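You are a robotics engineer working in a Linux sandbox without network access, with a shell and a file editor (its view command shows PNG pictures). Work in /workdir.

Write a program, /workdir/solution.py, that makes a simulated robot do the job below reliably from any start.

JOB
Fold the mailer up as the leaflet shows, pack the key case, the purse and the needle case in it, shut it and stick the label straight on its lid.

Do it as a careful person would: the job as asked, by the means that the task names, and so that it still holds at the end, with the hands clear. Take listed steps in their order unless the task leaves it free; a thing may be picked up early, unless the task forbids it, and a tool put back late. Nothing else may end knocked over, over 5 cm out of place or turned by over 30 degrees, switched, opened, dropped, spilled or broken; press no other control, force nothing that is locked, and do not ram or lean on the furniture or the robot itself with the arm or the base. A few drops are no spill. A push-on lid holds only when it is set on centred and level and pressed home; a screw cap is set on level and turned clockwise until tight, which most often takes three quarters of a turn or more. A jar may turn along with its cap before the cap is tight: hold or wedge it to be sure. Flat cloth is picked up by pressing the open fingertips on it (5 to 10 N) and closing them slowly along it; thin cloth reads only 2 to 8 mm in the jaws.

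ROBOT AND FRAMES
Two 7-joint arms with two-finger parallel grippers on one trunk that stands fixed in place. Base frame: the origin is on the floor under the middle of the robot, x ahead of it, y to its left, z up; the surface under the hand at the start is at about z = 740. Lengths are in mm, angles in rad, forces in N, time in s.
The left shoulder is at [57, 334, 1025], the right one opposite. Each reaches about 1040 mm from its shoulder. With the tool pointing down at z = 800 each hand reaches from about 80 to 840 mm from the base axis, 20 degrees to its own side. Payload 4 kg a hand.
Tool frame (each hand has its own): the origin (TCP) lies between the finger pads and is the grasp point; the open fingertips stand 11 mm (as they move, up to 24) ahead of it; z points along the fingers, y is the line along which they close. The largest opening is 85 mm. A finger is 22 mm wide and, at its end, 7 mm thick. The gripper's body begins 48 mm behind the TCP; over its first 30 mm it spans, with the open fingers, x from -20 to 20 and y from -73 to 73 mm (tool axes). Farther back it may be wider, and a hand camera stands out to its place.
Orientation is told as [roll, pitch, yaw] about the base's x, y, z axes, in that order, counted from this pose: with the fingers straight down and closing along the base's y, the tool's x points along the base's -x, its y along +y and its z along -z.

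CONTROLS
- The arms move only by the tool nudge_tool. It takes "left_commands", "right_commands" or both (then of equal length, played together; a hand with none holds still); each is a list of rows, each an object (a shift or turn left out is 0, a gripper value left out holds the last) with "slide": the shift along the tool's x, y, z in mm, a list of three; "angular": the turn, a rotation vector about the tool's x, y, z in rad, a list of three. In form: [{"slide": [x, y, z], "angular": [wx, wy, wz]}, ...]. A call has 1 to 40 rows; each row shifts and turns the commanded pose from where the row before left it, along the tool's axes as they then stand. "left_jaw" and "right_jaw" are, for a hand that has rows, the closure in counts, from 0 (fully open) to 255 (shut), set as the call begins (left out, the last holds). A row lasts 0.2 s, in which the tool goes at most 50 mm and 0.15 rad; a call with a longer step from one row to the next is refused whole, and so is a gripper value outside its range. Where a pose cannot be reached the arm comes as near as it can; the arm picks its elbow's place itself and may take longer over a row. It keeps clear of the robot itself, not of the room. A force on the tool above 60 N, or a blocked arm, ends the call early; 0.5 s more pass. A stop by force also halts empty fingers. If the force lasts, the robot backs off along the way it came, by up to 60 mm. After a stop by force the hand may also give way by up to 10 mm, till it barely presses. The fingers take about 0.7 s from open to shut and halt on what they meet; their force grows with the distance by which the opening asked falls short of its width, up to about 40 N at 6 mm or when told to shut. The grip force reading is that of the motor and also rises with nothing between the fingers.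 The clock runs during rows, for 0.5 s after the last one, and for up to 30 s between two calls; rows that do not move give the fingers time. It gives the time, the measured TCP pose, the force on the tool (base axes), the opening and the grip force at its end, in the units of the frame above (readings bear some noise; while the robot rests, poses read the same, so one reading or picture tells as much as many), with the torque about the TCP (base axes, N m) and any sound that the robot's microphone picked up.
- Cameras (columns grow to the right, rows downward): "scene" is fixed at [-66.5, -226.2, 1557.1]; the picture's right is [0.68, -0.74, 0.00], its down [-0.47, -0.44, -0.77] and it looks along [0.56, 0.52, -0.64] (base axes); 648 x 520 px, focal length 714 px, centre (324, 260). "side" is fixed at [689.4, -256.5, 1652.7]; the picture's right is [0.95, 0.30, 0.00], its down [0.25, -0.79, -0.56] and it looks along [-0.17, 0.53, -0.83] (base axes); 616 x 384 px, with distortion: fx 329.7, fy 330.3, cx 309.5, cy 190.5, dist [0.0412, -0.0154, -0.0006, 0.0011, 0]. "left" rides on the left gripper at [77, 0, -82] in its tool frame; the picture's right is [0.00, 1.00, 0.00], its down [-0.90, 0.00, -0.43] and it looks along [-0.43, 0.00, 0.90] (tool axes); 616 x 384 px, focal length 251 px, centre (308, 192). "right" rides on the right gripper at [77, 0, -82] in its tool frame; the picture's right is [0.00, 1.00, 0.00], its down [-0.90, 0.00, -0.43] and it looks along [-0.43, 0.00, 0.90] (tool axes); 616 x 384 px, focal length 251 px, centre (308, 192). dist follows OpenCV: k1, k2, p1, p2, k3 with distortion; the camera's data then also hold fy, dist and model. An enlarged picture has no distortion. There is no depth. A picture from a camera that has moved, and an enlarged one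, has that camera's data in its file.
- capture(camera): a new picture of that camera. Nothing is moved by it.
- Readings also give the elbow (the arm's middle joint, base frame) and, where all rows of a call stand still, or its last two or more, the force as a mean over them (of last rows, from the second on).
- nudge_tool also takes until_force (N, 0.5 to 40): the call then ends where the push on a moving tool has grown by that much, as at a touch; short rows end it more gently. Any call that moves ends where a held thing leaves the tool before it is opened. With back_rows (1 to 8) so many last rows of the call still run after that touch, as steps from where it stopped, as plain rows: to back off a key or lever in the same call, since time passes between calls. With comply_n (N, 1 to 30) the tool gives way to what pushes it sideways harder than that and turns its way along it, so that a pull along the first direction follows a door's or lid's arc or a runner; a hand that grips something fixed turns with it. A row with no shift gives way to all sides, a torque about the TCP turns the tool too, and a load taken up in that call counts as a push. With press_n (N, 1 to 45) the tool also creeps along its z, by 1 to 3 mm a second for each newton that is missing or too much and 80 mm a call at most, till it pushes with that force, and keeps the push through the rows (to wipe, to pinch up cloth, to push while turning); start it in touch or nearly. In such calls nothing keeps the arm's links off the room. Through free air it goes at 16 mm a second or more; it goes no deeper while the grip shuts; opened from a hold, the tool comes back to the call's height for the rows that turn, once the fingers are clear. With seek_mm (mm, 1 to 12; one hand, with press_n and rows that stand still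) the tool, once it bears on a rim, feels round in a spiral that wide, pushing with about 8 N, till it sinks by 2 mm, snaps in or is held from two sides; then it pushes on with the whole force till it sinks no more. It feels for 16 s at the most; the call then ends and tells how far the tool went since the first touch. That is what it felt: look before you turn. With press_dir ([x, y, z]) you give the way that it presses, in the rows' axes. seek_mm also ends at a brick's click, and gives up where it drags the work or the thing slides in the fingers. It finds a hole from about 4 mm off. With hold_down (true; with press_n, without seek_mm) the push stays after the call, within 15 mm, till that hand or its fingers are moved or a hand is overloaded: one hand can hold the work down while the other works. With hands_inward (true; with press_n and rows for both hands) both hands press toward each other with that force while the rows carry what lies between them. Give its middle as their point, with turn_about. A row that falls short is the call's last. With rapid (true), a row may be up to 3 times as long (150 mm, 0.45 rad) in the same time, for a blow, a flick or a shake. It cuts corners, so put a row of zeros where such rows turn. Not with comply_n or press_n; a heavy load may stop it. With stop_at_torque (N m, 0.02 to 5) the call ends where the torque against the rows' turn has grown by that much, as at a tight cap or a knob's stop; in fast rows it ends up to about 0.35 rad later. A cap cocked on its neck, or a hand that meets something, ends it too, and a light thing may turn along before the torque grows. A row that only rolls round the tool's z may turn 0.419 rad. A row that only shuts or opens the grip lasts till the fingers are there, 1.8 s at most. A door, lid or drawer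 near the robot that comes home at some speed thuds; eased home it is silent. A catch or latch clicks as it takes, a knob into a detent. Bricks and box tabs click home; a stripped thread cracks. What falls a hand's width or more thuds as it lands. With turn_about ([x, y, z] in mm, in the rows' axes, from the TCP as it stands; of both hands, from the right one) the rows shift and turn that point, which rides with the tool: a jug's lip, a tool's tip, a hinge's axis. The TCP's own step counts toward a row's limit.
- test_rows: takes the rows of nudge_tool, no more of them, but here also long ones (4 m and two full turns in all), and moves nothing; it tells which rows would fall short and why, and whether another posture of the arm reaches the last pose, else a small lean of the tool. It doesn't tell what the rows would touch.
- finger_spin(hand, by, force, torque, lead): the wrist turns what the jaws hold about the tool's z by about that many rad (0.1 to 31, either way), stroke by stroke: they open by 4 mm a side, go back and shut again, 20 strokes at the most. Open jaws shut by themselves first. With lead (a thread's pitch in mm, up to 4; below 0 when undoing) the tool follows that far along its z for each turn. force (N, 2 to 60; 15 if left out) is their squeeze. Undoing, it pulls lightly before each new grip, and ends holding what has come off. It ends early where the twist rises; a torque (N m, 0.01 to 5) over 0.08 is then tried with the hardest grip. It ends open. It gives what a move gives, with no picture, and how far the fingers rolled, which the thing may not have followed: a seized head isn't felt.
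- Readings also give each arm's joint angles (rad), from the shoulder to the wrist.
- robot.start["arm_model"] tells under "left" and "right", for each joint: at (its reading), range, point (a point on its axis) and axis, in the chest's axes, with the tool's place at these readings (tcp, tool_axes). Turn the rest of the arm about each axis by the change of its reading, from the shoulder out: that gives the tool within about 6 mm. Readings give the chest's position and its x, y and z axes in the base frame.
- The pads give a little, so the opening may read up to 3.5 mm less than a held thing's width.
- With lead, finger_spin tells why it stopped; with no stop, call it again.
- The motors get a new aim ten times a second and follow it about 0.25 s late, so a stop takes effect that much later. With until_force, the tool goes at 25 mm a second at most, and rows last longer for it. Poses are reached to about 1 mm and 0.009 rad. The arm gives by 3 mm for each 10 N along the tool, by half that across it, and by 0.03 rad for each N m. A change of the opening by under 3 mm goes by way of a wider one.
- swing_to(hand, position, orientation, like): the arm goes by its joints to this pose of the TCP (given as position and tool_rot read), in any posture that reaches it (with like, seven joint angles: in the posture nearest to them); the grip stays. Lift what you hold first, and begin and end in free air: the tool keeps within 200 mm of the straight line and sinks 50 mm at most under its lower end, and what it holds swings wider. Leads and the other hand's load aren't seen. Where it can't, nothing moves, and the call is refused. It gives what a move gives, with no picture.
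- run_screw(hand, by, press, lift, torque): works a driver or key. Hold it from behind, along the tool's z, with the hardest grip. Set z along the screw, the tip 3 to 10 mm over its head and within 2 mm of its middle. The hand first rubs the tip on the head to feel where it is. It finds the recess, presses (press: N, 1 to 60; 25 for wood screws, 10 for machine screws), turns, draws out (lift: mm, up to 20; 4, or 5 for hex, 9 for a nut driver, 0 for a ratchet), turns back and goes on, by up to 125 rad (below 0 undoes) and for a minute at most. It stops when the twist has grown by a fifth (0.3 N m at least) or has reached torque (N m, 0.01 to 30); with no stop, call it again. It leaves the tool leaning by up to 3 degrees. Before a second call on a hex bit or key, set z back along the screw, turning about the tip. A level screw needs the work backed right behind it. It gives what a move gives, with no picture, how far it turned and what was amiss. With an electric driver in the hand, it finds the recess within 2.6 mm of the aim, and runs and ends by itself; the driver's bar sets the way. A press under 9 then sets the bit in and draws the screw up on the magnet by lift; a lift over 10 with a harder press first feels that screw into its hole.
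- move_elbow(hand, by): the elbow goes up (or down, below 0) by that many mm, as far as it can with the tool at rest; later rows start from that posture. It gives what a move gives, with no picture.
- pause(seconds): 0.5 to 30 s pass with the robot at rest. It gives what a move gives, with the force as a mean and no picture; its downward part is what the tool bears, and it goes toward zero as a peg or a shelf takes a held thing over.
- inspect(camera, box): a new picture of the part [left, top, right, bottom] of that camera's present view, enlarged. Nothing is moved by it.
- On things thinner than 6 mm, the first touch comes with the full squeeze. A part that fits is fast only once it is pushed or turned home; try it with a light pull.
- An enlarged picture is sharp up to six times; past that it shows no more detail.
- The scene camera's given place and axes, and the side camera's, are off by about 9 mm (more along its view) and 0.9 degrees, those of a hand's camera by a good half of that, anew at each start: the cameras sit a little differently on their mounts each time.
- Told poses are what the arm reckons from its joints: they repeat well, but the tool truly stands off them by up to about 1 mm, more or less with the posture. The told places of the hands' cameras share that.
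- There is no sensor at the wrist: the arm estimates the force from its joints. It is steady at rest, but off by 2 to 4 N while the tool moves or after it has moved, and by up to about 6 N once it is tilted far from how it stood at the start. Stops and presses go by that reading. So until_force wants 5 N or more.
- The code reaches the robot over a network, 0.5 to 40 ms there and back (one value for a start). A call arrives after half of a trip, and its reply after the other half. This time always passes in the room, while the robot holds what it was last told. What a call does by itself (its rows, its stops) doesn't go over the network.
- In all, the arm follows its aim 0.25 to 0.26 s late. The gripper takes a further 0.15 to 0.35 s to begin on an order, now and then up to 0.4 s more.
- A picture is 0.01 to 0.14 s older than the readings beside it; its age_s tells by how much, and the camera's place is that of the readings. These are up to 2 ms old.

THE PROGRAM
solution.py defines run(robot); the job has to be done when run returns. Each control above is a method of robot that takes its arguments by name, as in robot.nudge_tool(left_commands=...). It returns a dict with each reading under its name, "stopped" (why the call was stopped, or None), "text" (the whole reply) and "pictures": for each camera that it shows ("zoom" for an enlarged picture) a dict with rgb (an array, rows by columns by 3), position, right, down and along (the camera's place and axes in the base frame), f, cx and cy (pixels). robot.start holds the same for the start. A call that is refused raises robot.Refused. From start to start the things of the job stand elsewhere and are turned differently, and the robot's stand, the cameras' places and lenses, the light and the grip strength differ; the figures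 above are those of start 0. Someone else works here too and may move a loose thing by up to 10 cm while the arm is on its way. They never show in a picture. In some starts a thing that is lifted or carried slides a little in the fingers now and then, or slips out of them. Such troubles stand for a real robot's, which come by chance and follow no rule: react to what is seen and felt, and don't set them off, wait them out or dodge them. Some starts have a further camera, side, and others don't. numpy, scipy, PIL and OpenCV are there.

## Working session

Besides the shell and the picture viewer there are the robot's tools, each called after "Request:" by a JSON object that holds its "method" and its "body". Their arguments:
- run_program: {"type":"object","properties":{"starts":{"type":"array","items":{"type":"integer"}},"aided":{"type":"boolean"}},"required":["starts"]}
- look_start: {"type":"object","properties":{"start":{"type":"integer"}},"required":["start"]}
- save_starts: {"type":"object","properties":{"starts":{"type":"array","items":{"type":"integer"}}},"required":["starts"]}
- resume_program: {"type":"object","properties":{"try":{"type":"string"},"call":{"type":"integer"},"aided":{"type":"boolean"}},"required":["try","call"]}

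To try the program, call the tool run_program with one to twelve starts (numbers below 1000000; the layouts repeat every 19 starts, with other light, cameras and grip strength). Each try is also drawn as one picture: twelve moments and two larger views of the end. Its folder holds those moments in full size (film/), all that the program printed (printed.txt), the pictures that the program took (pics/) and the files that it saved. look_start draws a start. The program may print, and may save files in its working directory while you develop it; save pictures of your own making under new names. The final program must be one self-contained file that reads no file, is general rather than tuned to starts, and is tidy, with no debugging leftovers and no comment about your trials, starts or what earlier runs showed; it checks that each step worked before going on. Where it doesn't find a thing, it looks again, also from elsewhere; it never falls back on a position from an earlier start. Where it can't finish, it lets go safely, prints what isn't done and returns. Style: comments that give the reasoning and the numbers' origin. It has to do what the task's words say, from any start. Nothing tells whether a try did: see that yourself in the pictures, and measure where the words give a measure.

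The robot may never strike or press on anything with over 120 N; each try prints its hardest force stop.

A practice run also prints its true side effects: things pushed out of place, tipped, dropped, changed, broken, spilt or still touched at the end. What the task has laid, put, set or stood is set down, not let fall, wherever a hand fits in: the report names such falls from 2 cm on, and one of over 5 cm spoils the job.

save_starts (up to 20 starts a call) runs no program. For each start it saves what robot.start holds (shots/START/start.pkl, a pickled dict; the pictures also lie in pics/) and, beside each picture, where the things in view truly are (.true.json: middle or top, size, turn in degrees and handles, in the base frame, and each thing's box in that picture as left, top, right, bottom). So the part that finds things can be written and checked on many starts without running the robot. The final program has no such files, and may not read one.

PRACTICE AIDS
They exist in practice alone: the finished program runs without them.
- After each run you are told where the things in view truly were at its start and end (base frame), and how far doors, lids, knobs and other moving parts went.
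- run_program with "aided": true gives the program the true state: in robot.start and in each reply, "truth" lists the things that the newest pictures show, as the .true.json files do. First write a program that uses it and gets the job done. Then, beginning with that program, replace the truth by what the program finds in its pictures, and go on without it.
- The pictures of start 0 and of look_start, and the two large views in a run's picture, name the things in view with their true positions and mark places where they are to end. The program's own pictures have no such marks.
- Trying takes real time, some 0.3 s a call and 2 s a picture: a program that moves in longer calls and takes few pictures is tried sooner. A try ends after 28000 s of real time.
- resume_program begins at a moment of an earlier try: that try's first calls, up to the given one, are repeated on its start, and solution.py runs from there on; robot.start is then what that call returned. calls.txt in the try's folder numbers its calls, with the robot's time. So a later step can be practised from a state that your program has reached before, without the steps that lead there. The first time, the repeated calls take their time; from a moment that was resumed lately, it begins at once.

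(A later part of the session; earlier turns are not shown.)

```bash
cd /workdir; cat src/f_job.py | sed -n 1,420p
```

```text
# ------------------------------------------------------------------------------------------------ the job

# Pairs of poses 350 to 370 mm over the table. The cameras are pitched by 25 degrees, so the first pair looks
# ahead and the second straight down; the spare ones look from the sides, behind what hid a thing.
SURVEY = [{'left': (400, 600, 1110, 0, 0, 180), 'right': (400, 30, 1110, 0, 0, 180)},
          {'left': (560, 520, 1110, -25, 0, 0), 'right': (560, -20, 1110, -25, 0, 0)}]
SURVEY_SPARE = [{'left': (540, 560, 1090, 0, 0, 90), 'right': (480, -60, 1090, 0, 0, 90)},
                {'left': (450, 660, 1090, 0, 0, 0), 'right': (480, -100, 1090, 0, 0, -80)}]
# In the mailer's frame: on the bottom between the raised walls, leaning and facing away from the other hand.
HOLD_IN = {'left': (-42, -5, 3, -15, 0, 180), 'right': (42, -5, 3, 15, 0, 0)}
CAMERA_FRONT = {'left': 258.0, 'right': 270.0}   # spins with the camera to the front, as far as the last joints go
LID_VIEW = (-150, -30, 240, -20, 0, 180)         # the left camera sees lid, flap and left wing from the side
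FLAP_VIEW = (-70, 110, 280, -20, 0, 180)         # and from here while the lid is only half up
PINCHED = 38                                     # the fingertips hold the flap so far from its crease
STRIP_UP = 20                                    # a finger passes under a strip that is raised so far
IN_FINGERS = 1.2                                 # shut jaws read 0.3 mm on nothing and 2.7 on the board
FAST = 240                                       # mm a second; a row of 0.2 s may be 50 mm long


class Job:
    """The steps of the job. `go`, `both` and `hold` take poses in the mailer's frame, `arms` in the robot's."""

    def __init__(self, robot):
        self.arms = Arms(robot)
        self.cameras = {hand: Camera() for hand in HANDS}
        self.mailer = self.label = self.room = self.packing = self.shutting = None
        self.items = {}
        self.holder = None    # the hand that pins the mailer down, its opening and its force
        self.carried = None   # the item in the left hand

    # -------------------------------------------------------------------------------- moving and looking

    def go(self, hand, path, opening=None, **options):
        self.both({hand: path}, jaws=None if opening is None else {hand: opening}, **options)

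    def both(self, paths, **options):
        arms, holding = self.arms, self.holder and self.holder[0]
        was = holding and arms.pose(holding)
        stopped = arms.move({hand: list(map(self.mailer.out, path)) for hand, path in paths.items()}, **options)
        ahead = arms.ahead
        if stopped and f'({holding} hand)' in stopped:
            # An overload ends the holding hand's push: it takes hold again and the other one goes on.
            self.pin(*self.holder)
            stopped = arms.move(ahead, **options)
        elif stopped and 'short by' in stopped:
            # An elbow may be in the way.
            for hand in HANDS:
                if hand != holding:
                    arms.set_elbow(hand)
            stopped = arms.move(ahead, **options)
        if stopped:
            raise Failed(f'a move was stopped ({stopped})')
        if holding:   # if the holding hand gives way, the mailer goes with it
            self.mailer.centre[:2] += (arms.pose(holding) - was)[:2]

    def where(self, hand):
        return self.mailer.into(self.arms.pose(hand))

    def view(self, hand):
        self.arms.set_elbow(hand)
        self.arms.wait(0.5)   # a picture is older than its camera's told place, so the arm has to be at rest
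        picture = self.arms.note(self.arms.robot.capture(camera=hand))['pictures'][hand]
        return View(picture, self.cameras[hand], self.arms.width(hand))

    def views(self, hand):
        return [self.view(one) for one in (HANDS if hand == 'both' else [hand])]

    def look(self, hand, place=2.0, **creases):
        """Finds the mailer anew. If the pictures don't bear the fit out, a hand looks again from higher up."""
        mover = 'left' if hand == 'both' else hand
        here = self.where(mover)
        for attempt in attempts('the mailer was lost from sight'):
            if attempt:
                self.go(mover, [raised(here, 50 * attempt)])
            views, fit = self.views(hand), self.mailer.changed()
            fit_shifted(fit, views, {'place': place, **creases})
            if quality(fit, views) > -0.15:
                break
        if attempt:
            self.go(mover, [here])
        self.mailer.become(fit)

    def measure(self, hand, name, low, high, place=0.5, **creases):
        """How far a crease is folded, from low to high."""
        return fit_crease(self.mailer, self.views(hand), name, low, high, {'place': place, **creases})

    def pin(self, hand, opening, newtons):
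        self.arms.aim[hand] = self.arms.pose(hand)
        self.arms.press(hand, newtons, hold_down=True, jaws={hand: opening})
        self.holder = hand, opening, newtons

    def hold(self, hand, pose, opening=0, newtons=32, over=130):
        """Pins the mailer down. With a friction of 0.4 on the table, 32 N match the 13 N that prise a panel up."""
        self.go(hand, [raised(vec(*pose), over), raised(vec(*pose), 5)], opening)
        self.pin(hand, opening, newtons)

    def let_go(self, way_out=None):
        """The holding hand leans away from the other one, so it leaves along its own axis."""
        hand, self.holder = self.holder[0], None
        self.arms.aim[hand] = self.arms.pose(hand)
        clear = raised(self.where(hand), 25)   # the arm's give under the push takes up most of this
        self.go(hand, [clear], speed=60, wait=1)
        self.go(hand, way_out or [at_least(backed(clear, 50), 135)])

    def park(self, hand, spin=None):
        """Takes a hand out to its own side, where it is free to turn."""
        here = self.mailer.into(self.arms.aim[hand])
        aside = vec(SIDE[hand] * 240, -10, 170, SIDE[hand] * 10, 0)
        self.go(hand, [at_least(here, 130), np.r_[aside, here[5]]], speed=FAST)
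        self.arms.unflip(hand)
        self.go(hand, [np.r_[aside, here[5] if spin is None else spin]], speed=FAST)
        self.arms.set_elbow(hand)

    # -------------------------------------------------------------------------------- finding things, making room

    def survey(self):
        """Finds everything from above, and from the blank's outline how the cameras sit on the hands."""
        for attempt in attempts('not everything was found on the table'):
            if attempt != 1:   # the second attempt adds the spare views, the third begins afresh
                views = []
            for poses in SURVEY_SPARE if attempt == 1 else SURVEY:
                self.arms.go({hand: [pose] for hand, pose in poses.items()}, speed=FAST, jaws=dict(left=0, right=0))
                views += self.views('both')
            self.mailer = find_blank(views)
            if self.mailer is None:
                continue
            fit_mailer(self.mailer, views, {'place': 20}, list(self.cameras.values()))
            self.items = {name: find_item(name, views) for name in ITEMS}
            self.label = find_label(views)
            if self.label and all(self.items.values()):
                break
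        self.room = Room(*obstacles(views, self.mailer, self.items, self.label), self.label)

    def make_room(self):
        """Drags the blank to where both arms reach all of it, and first moves items that lie in the way."""
        m, room = self.mailer, self.room
        goal, self.packing = room.folding_place(self.items), room.packing_place()
        self.shutting = room.shutting_place(self.packing.yaw)
        for attempt in attempts('the blank could not be brought to a clear place', 12):
            self.find_blank_again()
            # Near enough is 5 mm and 2.5 degrees, widening to what the plan's margin of 15 mm bears.
            arrived = apart(m.centre, goal.centre) < 5 + attempt / 2 and abs(wrap(m.yaw - goal.yaw)) < 2.5 + attempt / 6
            path = [] if arrived else [m] + room.drag_path(m, goal, self.items)
            swept = swept_field(*((place, FLAT) for place in path), (goal, LOW), (self.packing, LEFT_WALL))
            in_way = [name for name, item in self.items.items() if gap(swept, item, filling(item_outline(name))) < 10]
            if in_way:
                self.move_item(in_way[0], swept)
            elif arrived:
                break
            else:
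                self.drag(path)
        self.calibrate()

    def find_blank_again(self):
        """Looks straight down on the blank, or else back at it from farther out; the right hand keeps aside."""
        m = self.mailer
        for lean, beyond in ((-25, 90), (0, 150)):
            self.arms.go({'left': [(min(m.centre[0] + beyond, 620), m.centre[1], TABLE + 270, lean, 0, 0)],
                          'right': [(450, -60, TABLE + 270, 0, 0, 0)]}, speed=FAST, jaws={'left': 0})
            found = find_blank(self.views('left'))
            if found:
                return m.become(found)
        raise Failed('the blank was lost from sight')

    def drag(self, path):
        """Steers the blank along the path, which begins at its place, as far as one pair of corners serves."""
        m, arms = self.mailer, self.arms
        costs = np.array([self.room.cage_costs(place) for place in path])
        costs = np.maximum(costs[:-1], costs[1:])
        served = np.cumprod(costs <= costs.min(1, keepdims=True) + 1, axis=0).sum(0)
        cage, path = CAGES[served.argmax()], path[:served.max() + 1]
        before, last = path[-2:]
        spin = -90 * round((m.yaw + last.yaw) / 180)   # the cameras point about forward
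        # Play and the arms' give swallow the last 3 mm; at the fingers a degree is 3 mm too.
        shift, angle = last.centre - before.centre, last.yaw - before.yaw
        more = 3 / max(3, np.linalg.norm(shift) + 3 * abs(angle))
        beyond = Place(*(last.centre + more * shift)[:2], last.yaw + more * angle)

        def at(places, play, z):
            return {hand: [place.out(in_corner(cage[hand], spin, play, z)) for place in places] for hand in HANDS}
        arms.go(at([m], 10, 100), speed=FAST, jaws=dict(left=0, right=0))
        arms.go(at([m], 10, 12))
        # The tips rest on the table with about 3 N; held clear of it they would ride up on the 3 mm board.
        arms.go(at([m], 10, -1.5), speed=30, loaded=True)
        arms.go(at(path + [beyond], 1.2, -1.5), speed=70, loaded=True)
        arms.go(at([last], 8, 2), speed=40, loaded=True)
        arms.go(at([last], 8, 100))
        m.centre, m.yaw = last.centre.copy(), last.yaw

    def calibrate(self):
        """Close views from two sides tell a camera's shift from its tilt, which views from high above can't."""
        views = []
        for spin in (0, 180):
            self.both({hand: [(SIDE[hand] * 125, 0, 95, 0, 0, spin)] for hand in HANDS},
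                      jaws=dict(left=OPEN, right=OPEN))
            views += self.views('both')
        fit_mailer(self.mailer, views, {'place': 5}, list(self.cameras.values()))

    # -------------------------------------------------------------------------------- the items

    def search(self, name):
        """Looks for an item from high above: first where it was last, then over the rest of the left arm's reach."""
        x, y, _ = self.items[name].centre
        for x, y in ((np.clip(x, 450, 640), np.clip(y, 300, 640)), (480, 620), (640, 560), (520, 330)):
            self.arms.go({'left': [at_least(self.arms.aim['left'], TABLE + 130), (x, y, TABLE + 300, -25, 0, 0)]},
                         jaws={'left': OPEN})
            found = find_item(name, self.views('left'), GRID[GRID[:, 0, 1] > 0])
            if found:
                self.items[name] = found
                return
        raise Failed(f'the {name} was not found')

    def pull_clear(self, name):
        """The open hand needs 80 mm from the box and its wing. An item that lies nearer is dragged off by its top.

        Gives whether that was needed.
        """
        m, arms = self.mailer, self.arms
        place = m.local(self.items[name].centre)[:2]
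        if not m.angles['left outer'] or apart(place, np.clip(place, (-130, -65), (100, 65))) > 80:
            return False
        hold = (-15, 0, 180) if place[0] < -100 else (0, 15 * np.sign(place[1]), 90)   # leaning away from the box
        top = np.r_[place, ITEMS[name][2], hold]
        self.go('left', [(-230, -10, 150, *hold), raised(top, 110)], 0)
        arms.move({'left': [m.out(raised(top, -2))]}, speed=25, until_force=8)
        arms.press('left', 10, path=[arms.aim['left'], m.out((-250, *self.where('left')[1:]))], speed=50, wait=0)
        self.go('left', [raised(self.where('left'), 110)])
        self.search(name)
        return True

    def pick(self, name, leans):
        """Takes an item with the left hand at the first of the leans that is in reach; gives that lean, or None."""
        arms, width = self.arms, ITEMS[name][1]
        for _ in attempts(f'the {name} could not be picked up', 7):
            was = self.items[name]
            if self.pull_clear(name):
                continue
            rise = 60 if apart(arms.aim['left'], was.centre) < 120 else 110   # a longer way passes over the feeder
            lean, grip = next(((lean, grip) for lean in leans for grip in grips(was, lean)
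                               if arms.reaches('left', [raised(grip, rise), grip])), (None, None))
            if lean is None:
                return None
            # The last look is from just above it, since someone may have moved it while the arm was on its way.
            arms.go({'left': [raised(grip, rise), raised(grip, 60)]}, jaws={'left': OPEN})
            item = find_item(name, self.views('left'), grid_round(was.centre, 130, FINE))
            if item is None:
                self.search(name)
                continue
            self.items[name] = item
            if apart(item.centre, was.centre) > 15 or abs(wrap(item.yaw - was.yaw, 180)) > 15:
                continue
            grip = astride(item.centre, grip[5] + wrap(item.yaw - grip[5], 180), lean)
            arms.go({'left': [raised(grip, 25)]}, jaws={'left': width + 20}, wait=1)
            landed_on_it = arms.move({'left': [grip]}, speed=25, until_force=10)
            if not landed_on_it:
                arms.go({'left': [grip]}, jaws={'left': width - 8}, wait=4)   # 6 mm short gives the full squeeze
                self.carried = name
                arms.go({'left': [raised(grip, 30)]}, speed=80)
                if self.still_holding():
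                    return lean
            arms.go({'left': [raised(arms.aim['left'], 40)]}, speed=80, jaws={'left': width + 20})

    def still_holding(self):
        # The pads give by up to 3.5 mm; with nothing between them the jaws go on to 8 mm under the width.
        if self.carried and abs(self.arms.width('left') - ITEMS[self.carried][1]) > 5:
            self.carried = None
        return self.carried is not None

    def set_down(self, pose):
        """Lowers the item until it bears on something, at most to `pose`, and opens no wider than fits in the box."""
        arms, width = self.arms, ITEMS[self.carried][1]
        arms.move({'left': [pose]}, speed=20, until_force=6)
        arms.go({'left': [arms.pose('left')]}, jaws={'left': width + 14}, wait=3)
        self.carried = None

    def move_item(self, name, swept):
        """Lays an item down clear of the sweeps, turned as it will lie in the box."""
        arms, spot = self.arms, self.room.spot_for(name, self.items, swept)
        for _ in attempts(f'the {name} could not be moved out of the way'):
            lean = self.pick(name, (LEAN, 0, -LEAN))
            if lean is None:
                raise Failed(f'the {name} is out of reach')
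            there = astride(spot.centre, 90, lean)
            # The hand turns while upright: leaning, it would circle round the forearm's line and flip the wrist.
            upright = [raised(astride(pose, pose[5], 0), 50) for pose in (arms.aim['left'], there)]
            arms.go({'left': upright + [raised(there, 40)]}, speed=150)
            if self.still_holding():
                break
            self.search(name)
        arms.go({'left': [raised(there, 10)]}, speed=80)
        self.set_down(raised(there, -4))
        arms.go({'left': [raised(there, 60), raised(astride(there, 90, 0), 130)]})
        arms.unflip('left')
        self.items[name] = spot

    def pack(self, name, level):
        """Lays an item in the middle of the box, on what is there so high; the open hand fits in nowhere else."""
        hold = leaning(0, LEAN)
        for _ in attempts(f'the {name} could not be packed', 5):
            if self.pick(name, (LEAN,)) is None:
                self.move_item(name, swept_field((self.mailer, LEFT_WALL)))
                continue
            # It stays low till it is beside the box, so that it doesn't fall far if it slips.
            self.go('left', [raised(self.where('left'), 20), (-230, -20, 60, *hold), (-170, -10, 120, *hold)])
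            if self.still_holding():
                self.lower_into_box(name, level, hold)
            self.go('left', [(0, -10, 130, *hold)], OPEN, wait=2)
            views = self.views('left')
            self.go('left', [(-190, -10, 140, *hold)])
            if self.lies_in_box(name, level, views):
                return
            self.search(name)

    def lower_into_box(self, name, level, hold):
        m, over = self.mailer, vec(0, -6, 120, *hold)
        self.go('left', [over], speed=150)
        # It is the item, not the hand, that has to come down in the middle, should it have slid or the box moved.
        views = self.views('left')
        held = find_item(name, views, grid_round(m.centre, 90, FINE), over[2] - 2)
        slid = np.clip(m.local(held.centre)[1] - over[1], -15, 15) if held else 0
        fit_shifted(m, views, {'place': 2, 'back': 2})
        if self.still_holding():
            # The leaning hand keeps to the back as it sinks, to clear the 70 mm high front wall.
            at_rim = (0, 2 - slid, 72, *hold)
            self.go('left', [over, at_rim, (0, 6 - slid, level + 22, *hold)], speed=120)
            self.set_down(m.out((0, 6 - slid, 2, *hold)))
            self.go('left', [at_rim, over], speed=150)

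    def lies_in_box(self, name, level, views):
        """Whether a third of the item shows, with its middle inside the walls."""
        m = self.mailer
        fit_shifted(m, views, {'place': 2, 'back': 2})
        grid = grid_round(m.centre, 90, FINE)
        colour = item_map(name, views, grid, level)
        if colour.sum() * FINE ** 2 < 0.3 * np.prod(ITEMS[name][:2]):
            return False
        middle = np.average(grid.reshape(-1, 2), axis=0, weights=colour.ravel())
        return (np.abs(m.local(vec(*middle, 0))[:2]) < (75, 50)).all()

    def pack_all(self):
        """The three make a stack of 51 mm, which the 66 mm deep box takes."""
        self.park('left')
        self.go('left', [(-60, -20, 190, *leaning(0, 20))], OPEN)
        self.look('left', back=3, lid=2)
        self.go('left', [(-190, -10, 140, *leaning(0, LEAN))])
        level = CARD + 2
        for name, (_, _, height) in ITEMS.items():
            self.pack(name, level)
            level += height

    # -------------------------------------------------------------------------------- the walls

    def prise(self, hand, name, edge, inward, radius, hold, height=38):
        """Lifts a flat panel by friction: the pads' side presses on its cut edge and rises round its crease.

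        No finger gets under 3 mm board on a table. At a friction of 0.6, 13 N against the edge lift with 8,
        and a crease resists with 2. Lifted by 38 mm, the panel stays up far enough for a fingertip.
        """
        m, arms = self.mailer, self.arms
        edge, inward = vec(*edge, 0), vec(*inward, 0)

        def at(z, bite):
            arc = radius - np.sqrt(radius ** 2 - z ** 2)
            return touching(edge + (arc + bite) * inward + vec(0, 0, z - 1), inward, hold, pads_only=True)
        for attempt in attempts(f'the {name} panel would not lift', 4):
            self.go(hand, [raised(at(0, -7), 15), raised(at(0, -7), 4), at(0, -7)], speed=60, wait=2, loaded=True)
            idle = arms.force(hand)
            bite = 7.0 + attempt   # the arm gives about 1 mm to the newton sideways
            self.go(hand, [at(0, bite)], speed=30, wait=2, loaded=True)
            for rise in (np.arange(1, 13), np.arange(14, height + 1, 2)):   # slowly at first, or the edge slips
                push = (idle - arms.force(hand)) @ m.way(inward)
                bite += np.clip((13 - push) * 0.6, -1, 4)
                self.go(hand, [at(z, bite) for z in rise], speed=30, loaded=True)
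            self.go(hand, [at(height, -5), raised(at(0, -12), height + 15)], speed=60)
            if self.measure(hand, name, 0, 40, place=1.5) > 6:
                return

    def front_wall(self):
        """The left hand prises the wall up beside its thumb notch and pushes it over; the right pins the bottom."""
        hold, u, ears = (0, 0, 90), -25, ('left front ear', 'right front ear')

        def push(fold):
            """Till the wall is upright the fingers follow its edge, which would jam sliding up them; then its face."""
            if fold > 90:
                return touching(*on_panel({'front': fold}, 'front', u, -END_CREASE - 57), hold)
            edge, _ = on_panel({'front': fold}, 'front', u, FRONT_EDGE + 0.2)
            return touching(vec(u, edge[1] + 3, max(2, edge[2] - 20 + fold / 12)), (0, 1, 0), hold)
        self.go('left', [(u - 60, -120, 200, *hold)], 0)
        self.hold('right', (0, 28, 7, 40, 0, 90))
        self.go('left', [(u, -130, 130, *hold)])
        self.look('left', place=4)
        for attempt in attempts('the front wall would not stay up'):
            if self.mailer.angles['front'] < 45:
                self.prise('left', 'front', (u, FRONT_EDGE), (0, 1), 69, hold)
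            top = 146 + 4 * attempt   # leaves 0.65 * (146 - 12) = 87
            self.go('left', [shifted(push(10), 0, -14, 0)])
            self.go('left', [push(fold) for fold in (*range(10, top - 3, 6), top)], speed=50, loaded=True)
            self.arms.wait(8)
            self.go('left', [push(fold) for fold in (120, 100, 85, 70, 60)], speed=100)
            self.go('left', [raised(self.where('left'), 100)])
            self.mailer.angles.update(dict.fromkeys(ears, -13))   # so far over, the ears meet the strips and bend back
            if self.measure('left', 'front', 0, 110, **dict.fromkeys(ears, 6)) > 78:
                break
            self.go('left', [(u, -150, 100, *hold)])
        self.let_go()

    def pinch_flap(self, slope):
        """The left hand hooks the flap upright from that slope and pinches it; gives whether it has it."""
        (_, v, z), _ = on_panel(self.mailer.angles, 'flap', 0, FLAP_CREASE)

        def hooked(slope, lead):
            """The rear finger of the open hand behind the flap, 14 mm below its edge and so far ahead of it."""
            edge = v + FLAP_LENGTH * cosd(slope) + CARD / 2 * sind(slope)
            return vec(0, edge - lead - OPEN / 2, z + max(6, FLAP_LENGTH * sind(slope) - 14) - 11, 0, 0, 180)
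        slope = min(slope, 62)   # from there on it stands between the fingers as it is
        behind = hooked(slope, -8)
        self.go('left', [raised(behind, 30), behind, hooked(slope, 4)], speed=50, loaded=True)
        self.go('left', [hooked(step, 4) for step in np.arange(slope, 66, 5)], speed=25, loaded=True)
```

```bash
cd /workdir; cat src/f_job.py | sed -n 420,980p
```

```text
        self.go('left', [hooked(step, 4) for step in np.arange(slope, 66, 5)], speed=25, loaded=True)
        self.go('left', [(0, v, z + PINCHED, 0, 0, 180)], 0, speed=45, wait=4, loaded=True)
        return self.arms.width('left') > IN_FINGERS

    def catch_flap(self):
        """While the right hand pins the lid, the left one prises the flap up and takes it."""
        hold = (0, -5, 90)   # leaning, to reach so far

        def prise():
            self.prise('left', 'flap', (0, FLAP_EDGE), (0, -1), FLAP_LENGTH, hold)
        self.go('right', [(130, 60, 135, 25, -28, 90)])
        self.go('left', [(-40, -60, 130, 0, 0, 90), (-30, 200, 110, 0, 0, 90), (0, 290, 100, *hold)], 0)
        self.hold('right', (0, LID_CREASE + 24.8, 7, 25, -28, 90), over=30)
        self.look('left', place=4)
        self.go('left', [(0, 325, 30, *hold)])
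        prise()
        for _ in attempts('the flap was not caught'):
            self.go('left', [(0, 290, 70, 0, 0, 90), (0, 275, 70, 0, 0, 180)], OPEN)
            self.arms.set_elbow('left')
            if self.pinch_flap(12):
                break
            self.go('left', [(0, 275, 90, 0, 0, 180), (0, 290, 90, *hold)])
            if self.measure('left', 'flap', 0, 70, place=2) < 10:
                self.go('left', [(0, 325, 30, *hold)], 0)
                prise()
        self.let_go()

    def pull_lid(self):
        """Pulls the back wall up by the flap, with the lid taut: a push on the lid would bend its crease instead."""
        def pull(fold):
            taut = FLAP_CREASE - END_CREASE + 0.8
            return vec(0, END_CREASE + taut * cosd(fold), PINCHED + taut * sind(fold), 0, -max(0, fold - 90) / 2, 180)
        # At 116 degrees the lid is about to meet the holding hand; that leaves the wall at about 55.
        folds = [fold for fold in (*range(0, 101, 10), 108, 116) if fold >= self.mailer.angles['back']]
        self.go('left', [*map(pull, folds)], speed=80, loaded=True)
        self.arms.wait(6)
        self.go('left', [pull(fold) for fold in (108, 100, 90, 80, 72)], speed=120, loaded=True)
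        self.go('left', [pull(72)], OPEN, wait=3)
        self.go('left', [raised(pull(72), 40)])

    def retake_flap(self):
        """Takes the flap of the half raised lid from above, where it was seen; gives whether the hand has it."""
        angles = self.mailer.angles
        (_, v, z), _ = on_panel(angles, 'flap', 0, FLAP_CREASE)
        above = (0, v, z + 110, 0, 0, 180)
        self.go('left', [above])
        if self.pinch_flap(angles['back'] + angles['lid'] + angles['flap']):
            return True
        self.go('left', [above], OPEN)
        return False

    def raise_lid(self):
        """The pull also straightens the flap. One that slid in the fingers stays bent, in the hands' way later on."""
        m = self.mailer
        self.catch_flap()
        self.park('right', 270)
        self.hold('right', (50, -20, 7, 45, -12, 270))
        for attempt in attempts('the back wall did not come up', 4):
            if attempt == 0 or self.retake_flap():
                self.pull_lid()
            self.go('left', [FLAP_VIEW])
            fit_raised_lid(m, self.views('left'))
            if m.angles['back'] > 40 and m.angles['flap'] < 25:   # a good pull leaves 55 and 10
                break
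        self.go('left', [(30, 255, 245, 0, -12, 90)])
        self.let_go()

    def back_wall(self):
        """The left hand dives behind the raised lid and pushes the wall over, just below the lid's crease."""
        u = 30

        def push(fold):
            hold = (0, np.interp(fold, (80, 135), (28, 6)), 90)   # leaning back, so that the hand clears the lid
            return touching(*on_panel({'back': fold}, 'back', u, END_CREASE + 55), hold)
        self.raise_lid()
        # The lid will come down over the whole bottom, so the open right hand pins the right strip.
        self.park('right', 180)
        self.hold('right', (205, 10, -8, 25, 0, 180), OPEN)
        for attempt in attempts('the back wall would not stay up'):
            top = 153 + 3 * attempt   # more than the front wall, since the lid's weight pulls it back
            self.go('left', [(u, 275, 230, 0, -8, 90), (u, 275, 160, 0, -3, 90), (u, 275, 40, 0, 0, 90),
                             (u, 230, 35, 0, 12, 90), (u, 200, 35, 0, 20, 90)], 0)
            self.go('left', [(u, 170, 40, 0, 26, 90), (u, 140, 45, 0, 30, 90), push(75)], speed=80)
            self.go('left', [push(fold) for fold in (*range(85, 126, 10), 133, 140, 147, top)], speed=50, loaded=True)
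            self.arms.wait(8)
            self.go('left', [push(fold) for fold in (130, 115, 100, 85, 75)] + [(u, 160, 60, 0, 5, 90)], speed=100)
            self.go('left', [(u, 180, 230, 0, 0, 90)])
            if self.measure('left', 'back', 40, 110, place=2, lid=3, flap=5) > 75:
                break
        self.let_go()
        self.go('left', [(-220, 180, 240, 0, 0, 90)])

    def ear(self, side, end):
        """Pushes an ear in, near its tip and only 17 mm up, so that its wall isn't tipped over with it."""
        m, s, e, name = self.mailer, SIDE[side], END[end], f'{side} {end} ear'

        def push(fold):
            # The hand leans far out to its side; at the back it also leans forward, away from the lid's wing.
            part = np.clip((fold - 30) / 70, 0, 1)
            lean = (s * (48 - 15 * part), -10 - 10 * part) if end == 'back' else (s * 48, 0)
            contact = on_panel({end: m.angles[end], name: fold}, name, s * (EAR_CREASE + 44), e * (END_CREASE + 17))
            return tips_above(touching(*contact, (*lean, CAMERA_FRONT[side])), 9)   # clear of the strip
        for attempt in attempts(f'the {name} would not stay in'):
            top = 150 + 3 * attempt   # leaves 0.65 * (150 - 12) = 90
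            behind = shifted(push(-13), 0, e * 20, 0)
            away = shifted(behind, s * 45, 0, 45)
            self.go(side, [raised(away, 100), away, behind], 0)
            self.go(side, [push(fold) for fold in (*range(-13, top, 12), top)], speed=60, loaded=True)
            self.arms.wait(7)
            self.go(side, [*map(push, (125, 105, 85, 65)), shifted(push(65), s * 70, 0, 50)], speed=100)
            if end == 'front':   # from there the camera would see an ear that still stands out only edge on
                self.go(side, [shifted(push(65), s * 70, -60, 65)])
            # An ear that is in is seen face on: enough to tell in from out, but not the degrees.
            if self.measure(side, name, -14, 120, place=1, **{end: 4}) > 45:
                break
        m.angles[name] = 87.0

    def true_wall(self, end):
        """Sets a wall upright, within the 8 degrees that friction holds; else its ears would bar the side walls."""
        e = END[end]
        hold = (52, 22 if end == 'back' else -6, CAMERA_FRONT['right'])

        def push(fold):
            return touching(*on_panel({end: fold}, end, 76, e * (END_CREASE + 48)), hold)
        away = shifted(push(62), 70, 0, 30)
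        self.go('right', [away, push(62)])
        self.go('right', [push(80), push(89)], speed=40, loaded=True, wait=1)
        self.go('right', [push(62), away], speed=150)
        self.mailer.angles[end] = 87.0

    def ears(self):
        """Each hand folds the ears of its side while the other one pins the bottom. The left one stays there."""
        for side in HANDS:
            other = OTHER[side]
            if self.holder:
                self.let_go()
            self.park(side, CAMERA_FRONT[side])
            self.park(other, HOLD_IN[other][5])
            self.hold(other, HOLD_IN[other])
            for end in ('back', 'front'):
                self.ear(side, end)
        for end in END:
            self.true_wall(end)

    def side_wall(self, side):
        """Creases a strip, rolls it in and locks it. A strip that gets out of hand is let go and rolled anew."""
        m, s = self.mailer, SIDE[side]
        outer, top, inner = strip_of(side)
        self.park(side, 90)
        self.go(side, [(s * 230, 0, 100, 0, 0, 90)], 0)
        self.look(side, place=3)
        self.arms.clicks = 0
        for _ in attempts(f'the {side} wall did not lock', 4):
            if m.angles[outer] <= STRIP_UP:
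                self.raise_strip(side)
            if self.roll(side) and self.lock(side):
                break
            self.free_strip(side)
        m.angles.update({outer: 90.0, top: 93.0, inner: 87.0, f'{side} front ear': 90.0, f'{side} back ear': 90.0})

    def raise_strip(self, side):
        """Prises a strip's end up and hooks under it to crease the outer wall."""
        m, s = self.mailer, SIDE[side]
        outer, _, inner = strip_of(side)
        for _ in attempts(f'the {side} wall would not come up'):
            self.go(side, [(s * 255, 0, 60, 0, 0, 90)], 0)
            self.prise(side, inner, (s * STRIP_EDGE, 0), (-s, 0), 72, (0, 0, 90), height=50)
            # The strip is 144 mm long. The hook slips 10 mm under it and draws in toward the top as it rises.
            before, = hook_path(s, (150, 1.8))
            self.go(side, [raised(before, 30), before], HOOK, speed=100)
            self.go(side, hook_path(s, (134, 2.2), (130, 10), (128, 20), (126, 35)), speed=50, loaded=True)
            self.go(side, hook_path(s, (112, 45), (100, 58), (100, 70), (100, 80), (100, 89)),
                    speed=60, loaded=True, wait=10)
            self.go(side, hook_path(s, (100, 75), (100, 60), (105, 40), (165, 33), (200, 20)), speed=120)
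            m.angles[inner] = 25.0
            if self.measure(side, outer, 0, 80, **{inner: 10}) > STRIP_UP:
                return

    def roll(self, side):
        """Raises the strip with the inner finger and curls the inner wall over the ears, between the fingers.

        Gives whether the jaws have shut on the doubled wall.
        """
        arms, s, wide = self.arms, SIDE[side], 55
        outer, top, inner = (self.mailer.angles[name] for name in strip_of(side))
        # The finger bears 32 mm beyond the top; on a strip that is bent already, that is farther round and in.
        bent = np.clip(top + inner, 35, 110)
        upright = np.interp(bent, (35, 110), (105, 75)), np.interp(bent, (35, 110), (88, 108))

        def under(radius, angle, lean=50):
            return finger_at(round_side_crease(s, radius, angle), wide, leaning(s * lean, 0), (-s, 0, 0))
        self.go(side, [under(155, min(outer - 6, 27), 45), under(110, 33)], wide)
        self.go(side, [under(*step) for step in np.linspace((105, 45), upright, 4)], speed=70, loaded=True)
        self.go(side, [roll_pose(s, curl, wide) for curl in (*range(45, 116, 10), 123, 130) if curl > bent],
                speed=40, spin_rate=25, loaded=True)
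        for curl, opening in ((141, 42), (153, 30), (168, 18), (180, 12)):   # the jaws do the rest
            if arms.width(side) > wide + 7:   # the 68 mm inner wall may lie edge to edge in them, and would buckle
                break
            self.go(side, [roll_pose(s, curl, opening)], opening, speed=12, spin_rate=10, loaded=True, wait=1)
        return arms.width(side) < 35

    def lock(self, side):
        """The palm presses the fold down while the fingers, lightly shut on the wall, steer its tabs into their slots.

        Upright, the fingertips would reach the bottom before the palm reached the wall, so the hand leans by 30.
        Gives whether both tabs have clicked home.
        """
        arms, seat = self.arms, vec(SIDE[side] * 94, 5, 20, *leaning(0, 30))
        for _ in range(3):
            self.go(side, [seat], 12, speed=30, spin_rate=15, loaded=True)
            arms.press(side, 6)
            self.go(side, [self.where(side)], 6.5, wait=4, loaded=True)   # about 12 N on the 9.8 mm wall
            arms.press(side, 45, wait=8)
            arms.press(side, 45, wait=4, jaws={side: 19})
            if arms.clicks >= 2:
                break
            self.go(side, [raised(self.where(side), 30)], 14, speed=40)
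        self.go(side, [raised(self.where(side), 14)], 24, speed=40)
        self.go(side, [raised(seat, 100)], speed=120)
        return arms.clicks >= 2

    def free_strip(self, side):
        """Lets a strip go. It hides the box from the hand on its side, so the holding hand's camera helps."""
        here = self.where(side)
        self.go(side, [here], OPEN, wait=3)
        self.go(side, [backed(here, 90), (SIDE[side] * 230, 0, 140, 0, 0, 90)], speed=80)
        fit_strip(self.mailer, self.views('both'), side)
        self.pin(*self.holder)

    def slide(self):
        """The right hand takes the half-made box by its locked wall to where the left one has room to lean out."""
        m, grip = self.mailer, vec(95, 5, 45, *leaning(0, 30))
        self.go('right', [raised(grip, 75), grip], 24, speed=120)
        self.go('right', [grip], 6.5, wait=3)
        m.centre, m.yaw = self.packing.centre.copy(), self.packing.yaw
        self.go('right', [grip], speed=80)
        self.go('right', [grip], 24, wait=3)
        self.go('right', [raised(grip, 75)], speed=120)

    def side_walls(self):
        self.side_wall('right')
        self.let_go()
        self.park('left', 90)
        self.slide()
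        self.park('right', HOLD_IN['right'][5])
        self.go('left', [(-200, 0, 170, -10, 0, 90)], 0)
        self.look('left', place=6)
        self.hold('right', HOLD_IN['right'])
        self.side_wall('left')
        self.let_go()
        self.park('right')

    # -------------------------------------------------------------------------------- shutting

    def pinch_wings(self):
        """Each hand comes in from its side and takes its wing."""
        m = self.mailer
        for _ in attempts('a wing was not caught'):
            grip = {hand: [wing_pose(hand, m.angles['back'], m.tilt(), m.angles[f'{hand} wing'])] for hand in HANDS}
            beside = {hand: [shifted(grip[hand][0], SIDE[hand] * 60, 0, 10)] for hand in HANDS}
            for hand in HANDS:
                self.park(hand, grip[hand][0][5])
            self.both({hand: beside[hand] + grip[hand] for hand in HANDS}, jaws=dict(left=60, right=60))
            self.both(grip, jaws=dict(left=0, right=0), wait=4)
            if min(map(self.arms.width, HANDS)) > IN_FINGERS:
                return
            self.both(grip, jaws=dict(left=OPEN, right=OPEN), wait=3)
            self.both(beside)
            self.park('right')
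            self.park('left', LID_VIEW[5])
            self.go('left', [LID_VIEW], OPEN)
            self.look('left', place=4, back=3, lid=6, **{'left wing': 15, 'right wing': 15})

    def wings(self):
        """Both hands turn the wings in and lower the lid by them till the side walls keep them there.

        That takes a tilt of 21 degrees; held at 50, the lid comes back to about 35. Meanwhile the box is slid out.
        """
        m, arms = self.mailer, self.arms
        self.pinch_wings()
        back, slide = m.angles['back'], m.local(self.shutting.centre)
        self.both({hand: [wing_pose(hand, back, m.tilt(), fold) for fold in range(12, 97, 12)] for hand in HANDS},
< truncated lines 283-297 >
...ack': 87.0, 'lid': 34.0, 'flap': 9.5, 'left wing': 87.0, 'right wing': 87.0})

    def catch_wings(self):
        """Wings that have sprung out are pushed in from both sides, and the lid is drawn down by them."""
        m = self.mailer
        back, first = m.angles['back'], m.tilt()

        def push(side, tilt, fold, out=0):
            s, name = SIDE[side], side + ' wing'
            contact = on_panel(lid_angles(back, tilt, **{name: fold}), name, s * (WING_CREASE + 28), LID_CREASE + 85)
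            return shifted(touching(*contact, (s * 35, -10, 90 - s * 90)), s * out, 0, out / 2)
        for hand in HANDS:
            self.park(hand, push(hand, 0, 0)[5])
        self.both({hand: [push(hand, first, 35, 70), push(hand, first, 35)] for hand in HANDS},
                  jaws=dict(left=0, right=0))
        # Folded past square, the wings pass inside the walls and give the fingers a hold on the lid.
        legs = [(first, fold) for fold in (55, 70, 85, 100, 108)] + [(tilt, 108) for tilt in np.linspace(first, 54, 5)]
        self.both({hand: [push(hand, *leg) for leg in legs] for hand in HANDS}, speed=30, loaded=True)
        self.arms.wait(6)
        self.both({hand: [push(hand, 54, 108, 90)] for hand in HANDS}, speed=80)
        for hand in HANDS:
            self.park(hand)
        m.angles.update({'lid': 36.0, 'left wing': 87.0, 'right wing': 87.0})

    def crease_flap(self):
        """A push on the straight flap would only shut the lid, so a finger on the right wall stops the wing.

        That finger comes from the front, under the flap's sweep, and pins the box with its tip's lower edge.
        """
        m = self.mailer
        stop = vec(92.5, -33, 82, 0, -68, 90)   # the wing meets it with the lid tilted by 38 degrees
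        before, aside = raised(backed(stop, 60), 15), (170, -120, 150, 5, -40, 90)
        self.park('right', 90)
        self.go('right', [aside, before], 0)
        self.look('both', place=4, lid=3, flap=4)
        self.go('right', [raised(stop, 5)], speed=60)
        self.pin('right', 0, 29)
        # A wing may also catch on its wall before it meets the stop, so the push counts on only 4 degrees more.
        back, first, stopped = m.angles['back'], min(m.angles['flap'], 30), min(38, m.tilt() + 4)

        def push(fold, tilt=stopped, more=0):
            """Near the stop, so as not to turn the box. As the flap passes level, the tip's other edge takes over."""
            reach = np.interp(tilt + fold, (60, 85, 95, 125), (46, 51, 33, 42)) + more
            return touching(*on_panel(lid_angles(back, tilt, flap=fold), 'flap', 30, FLAP_CREASE + reach), (-15, 0, 90))
        over = push(first, stopped - 11)
        self.go('left', [(-160, -10, 270, -15, 0, 90), raised(over, 45), raised(over, 5)], 0)
        self.go('left', [push(first, stopped - 4), *map(push, np.linspace(first, 108, 11))], speed=50, loaded=True)
        self.arms.wait(8)
        # It leaves toward the flap's edge: a finger that got past it would push the lid up and free the wings.
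        way_back = [push(fold, more=more) for fold, more in ((95, 2), (80, 8), (65, 18), (45, 12))]
        self.go('left', way_back, speed=70)
        self.go('left', [raised(way_back[-1], 70), (-160, -10, 250, -15, 0, 90), LID_VIEW], OPEN)
        self.let_go([before, aside])
        self.park('right', 0)
        m.angles['flap'] = 62.0   # 0.65 * (108 - 12)

    def tuck(self):
        """One finger keeps the flap curled to go in behind the front wall, while the other presses the lid down."""
        m = self.mailer
        self.park('right', 0)
        self.go('right', [(135, 0, 125, 25, 0, 0)], 70)
        self.look('both', place=4, lid=3, flap=4)
        # Both fingertips bear on the wall's outer edge, 3 mm clear of the wing; leaning more, they would slide off.
        self.hold('right', (102.5, 0, 65, 14, 0, 0), 70, newtons=20, over=40)
        self.look('left', back=1, lid=3)
        if self.where('right')[2] < 56:   # they have slid off all the same
            return self.let_go()
        back = m.angles['back']
        # (tilt, fold): the flap is curled to 115 degrees before its edge comes down to the front wall's rim.
        legs = [(22, 60), (32, 60), (42, 62), (47, 70), (49, 80), (49, 90), (49, 100), (49, 108), (49, 115),
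                (55, 115), (60, 114), (65, 112), (70, 108)]
        self.go('left', [(TUCK_U, -20, 240, 0, 0, 180), raised(tuck_pose(back, *legs[0]), 40)], SPAN)
        self.go('left', [tuck_pose(back, *leg) for leg in legs], speed=35, loaded=True)
        self.go('left', [lid_pose(back, *leg) for leg in ((75, 70, 6), (82, 78, 3), (88, 80, 0))],
                speed=25, loaded=True)
        self.arms.press('left', 10, wait=20)
        self.go('left', [raised(self.where('left'), 70), LID_VIEW], OPEN)
        self.let_go()
        self.park('right')
        m.angles.update(lid=90.0, front=86.0, back=90.0, flap=88.0)

    def look_at_lid(self):
        self.go('left', [LID_VIEW], OPEN)
        fit_lid(self.mailer, self.views('both'))

    def shut(self):
        """Each round looks at the lid and does the first thing that is still missing."""
        m = self.mailer
        for _ in attempts('the lid would not stay shut', 7):
            self.look_at_lid()
            if m.angles['lid'] > 83:   # a lid whose flap is not home springs up to 79 or less
                return
            if m.angles['left wing'] < 70 or m.tilt() < 21:
                self.catch_wings()
            elif m.angles['flap'] < 46:   # any straighter, a push on its face shuts the lid instead of curling it
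                self.crease_flap()
            else:
                self.tuck()

    # -------------------------------------------------------------------------------- the label

    def find_label_again(self):
        """The left hand looks down on the feeder from beside it, where it can stay while the right one comes near."""
        for attempt in attempts('the label was not found', 4):
            x, y, _ = was = self.label.centre.copy()
            self.arms.go({'left': [(min(x, 730) - 10, y + 120, TABLE + 210 + 40 * attempt, -12, 12, 90)]},
                         jaws={'left': OPEN})
            views = self.views('left')
            found = find_label(views, grid_round(was, 220, 2.0))
            self.label = found or self.label
            if fit_label(self.label, views) > 0.6 and apart(self.label.centre, was) < 30:
                return

    def at_label(self, askew, roll, v=0, z=0):
        return self.label.out(shifted(label_pose(roll, askew), 0, v, z))

    def near_label(self, askew):
        return raised(backed(self.at_label(askew, PITCH), 70), 60)

    def approach_label(self):
        """Brings the right hand before the label, where both cameras see it; gives the hand's angle to its side."""
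        arms = self.arms
        for _ in attempts('the label did not stay where it was seen'):
            arms.go({'right': [(440, -110, TABLE + 240, 0, 0, spin) for spin in (arms.aim['right'][5], 90)]})
            self.find_label_again()
            askew = self.room.label_heading(self.label, self.mailer)
            # With the elbow out the wrist stays bent sideways, so it can't flip as the hand tilts up and down.
            arms.elbow_out['right'] = 50 + (self.label.yaw + askew + 90) / 2
            for up in (30, 0):
                arms.set_elbow('right')
                arms.go({'right': [raised(self.near_label(askew), up)]}, jaws={'right': 28})
            was, views = self.label.centre.copy(), self.views('both')
            if fit_label(self.label, views[:1], loose=3) > 0.5 and apart(self.label.centre, was) < 8:
                fit_label(self.label, views, loose=3)
                return askew

    def peel(self):
        """Takes the label off its feeder with the right hand; gives the angle between the hand and its side."""
        arms = self.arms

        def move(*legs, **options):
            arms.go({'right': [self.at_label(askew, *leg) for leg in legs]}, **options)
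        for _ in attempts('the label would not come off'):
            askew = self.approach_label()
            before = backed(self.at_label(askew, PITCH), 35)
            arms.go({'left': [shifted(arms.aim['left'], 0, 70, 90)], 'right': [before]})
            move([PITCH], speed=40, wait=2)
            idle = arms.force('right')
            move([PITCH], jaws={'right': 0}, wait=5, loaded=True)
            # Bent up by 60 degrees and pulled along itself, the corner peels at 5 to 10 N.
            move(*([roll] for roll in np.linspace(PITCH, 60, 5)), speed=20, spin_rate=25, loaded=True)
            move((60, -5, 9), speed=8, loaded=True)
            move((59, -10, 22), speed=30, loaded=True, wait=1)
            if (idle - arms.force('right'))[2] > 10:   # the feeder, which weighs 20 N, still hangs on it
                move([60], [PITCH], speed=20, spin_rate=25, loaded=True)
                move([PITCH], jaws={'right': 28}, wait=3)
                arms.go({'right': [before, self.near_label(askew)]}, speed=80)
                continue
            move((55, -30, 70), speed=60)
            on_feeder = Place(*self.label.centre[:2], self.label.yaw, self.label.centre[2])
            if fit_label(on_feeder, self.views('left'), loose=1) < 0.5:
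                return askew

    def held_label(self, expected):
        """Where the label hangs in the right hand; it may have turned about the pinch."""
        pinch = vec(-32, -36, 0)
        for attempt in attempts('the label is not in the hand'):
            self.go('left', [(15 - 30 * attempt, 50, 185 + 25 * attempt, 0, 0, 90)])
            views, fits = self.views('left'), []
            for angle in (0, -10, 10, -20, 20):
                x, y, z = expected.point(pinch - turn_z(angle) @ pinch)
                place = Place(x, y, expected.yaw + angle, z)
                fits.append((fit_label(place, views, slack=3, droop=24), place))
            share, place = max(fits, key=lambda fit: fit[0])
            if share > 0.5:
                return place

    def stick(self, askew):
        """Lays the label on the lid from its far edge on; the left hand tacks it there before the right lets go."""
        m, arms = self.mailer, self.arms
        self.go('left', [(-120, 60, 230, 0, 0, 90)], OPEN)
        self.look('left')
        # The leaflet has the label a little right of the middle, clear of the print. The lid is 70 mm high.
        spot = aim = Place(*m.point((20, 0, 0))[:2], m.yaw, TABLE + 72)

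        def lay(roll, slope, up=0):
            """The 61 mm behind the bend slope down so far, with the far edge kept in its place."""
            return aim.out(shifted(label_pose(roll, askew), 0, 61 * (1 - cosd(slope)), 61 * sind(slope) + up))

        def tap(u, v, up):
            return spot.out((u, v, up, 0, 0, 90))
        arms.elbow_out['right'] = 50
        arms.go({'right': [lay(15, 28, 70), lay(0, 28, 15)]}, speed=150, spin_rate=20)   # fast turns swing the elbow in
        # Glue forgives nothing, so the aim is put right by how the label really hangs, just above the lid.
        x, y, z = spot.point((0, 5, 32))   # its middle, if it droops by 24 degrees from where it was pinched
        expected = Place(x, y, spot.yaw, z)
        held = self.held_label(expected)
        aim = Place(*expected.point(held.local(spot.centre))[:2], 2 * spot.yaw - held.yaw, spot.centre[2])
        arms.go({'right': [lay(0, 28, 15)]}, speed=50)
        # The pinched corner stays bent up, which keeps the lower finger off the lid.
        arms.go({'right': [lay(*leg) for leg in ((0, 28), (0, 22), (8, 16), (16, 10), (24, 5), (30, 0))]},
                speed=15, spin_rate=15, loaded=True, wait=1)
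        arms.go({'left': [tap(0, 28, 90), tap(0, 28, 4)]}, jaws={'left': 0})
        arms.press('left', 8, hold_down=True)
        loose = lay(36, 0, 2)
        arms.go({'right': [loose]}, jaws={'right': 6}, wait=3, loaded=True)
        arms.go({'right': [backed(loose, 25)]}, speed=25)
        arms.go({'right': [shifted(backed(loose, 120), 0, -150, 60)]})
        arms.go({'left': [tap(0, 28, 20)]})
        # Each ninth of it is pressed down, from the middle out and the bent front last.
        for u, v in ((0, 0), (-31, 31), (31, 31), (31, 0), (-31, 0), (0, -31), (-31, -31), (31, -31)):
            arms.go({'left': [tap(u, v, 12), tap(u, v, 1)]}, speed=100)
            arms.press('left', 10, wait=5)
            arms.go({'left': [tap(u, v, 12)]}, speed=100)
        self.check_label(spot)

    def check_label(self, spot):
        """The box has to show as shut, and the label square to it and wholly on the 174 by 120 mm lid."""
        m = self.mailer
        for attempt in attempts('the label does not lie straight on the lid'):
            self.go('left', [(-10 - 30 * attempt, -50, 200 + 30 * attempt, 0, -15, 90)], OPEN)
            views, label = self.views('left'), Place(*spot.centre[:2], spot.yaw, TABLE + 71)
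            fit_shifted(m, views, {'place': 2})
            seen = fit_label(label, views, slack=1) > 0.6 and quality(m, views) > 0
            if seen and abs(wrap(label.yaw - m.yaw)) < 5 and (np.abs(m.local(label.centre)[:2]) < (41, 14)).all():
                return

    def label_lid(self):
        self.stick(self.peel())
        self.go('left', [(-150, -50, 260, 0, 0, 90)])

    # -------------------------------------------------------------------------------- the whole

    def steps(self):
        return [('find the things', self.survey), ('make room', self.make_room),
                ('fold the front wall', self.front_wall), ('fold the back wall', self.back_wall),
                ('fold the ears', self.ears), ('fold and lock the side walls', self.side_walls),
                ('pack the three things', self.pack_all), ('turn the wings in', self.wings),
                ('shut the lid', self.shut), ('stick the label on', self.label_lid)]

    def withdraw(self):
        """Sets down what is carried, opens both hands and lifts them clear."""
        arms = self.arms
        if self.carried:
            self.set_down(raised(arms.aim['left'], TABLE - arms.aim['left'][2]))
        for hand in HANDS:
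            here = arms.aim[hand] = arms.pose(hand)
            arms.move({hand: [here]}, jaws={hand: min(arms.width(hand) + 20, OPEN)}, wait=3)
            arms.move({hand: [backed(here, 40), at_least(backed(here, 40), TABLE + 200)]}, speed=80)


def run(robot):
    job = Job(robot)
    steps = job.steps()
    for number, (_, step) in enumerate(steps):
        try:
            step()
        except Exception as reason:   # whatever it was, the hands have to be left safe
            print(f'Stopped: {reason}. Not done: ' + '; '.join(name for name, _ in steps[number:]) + '.')
            with contextlib.suppress(Failed, robot.Refused):
                job.withdraw()
            return
    print('The mailer is folded, packed, shut and labelled.')
```

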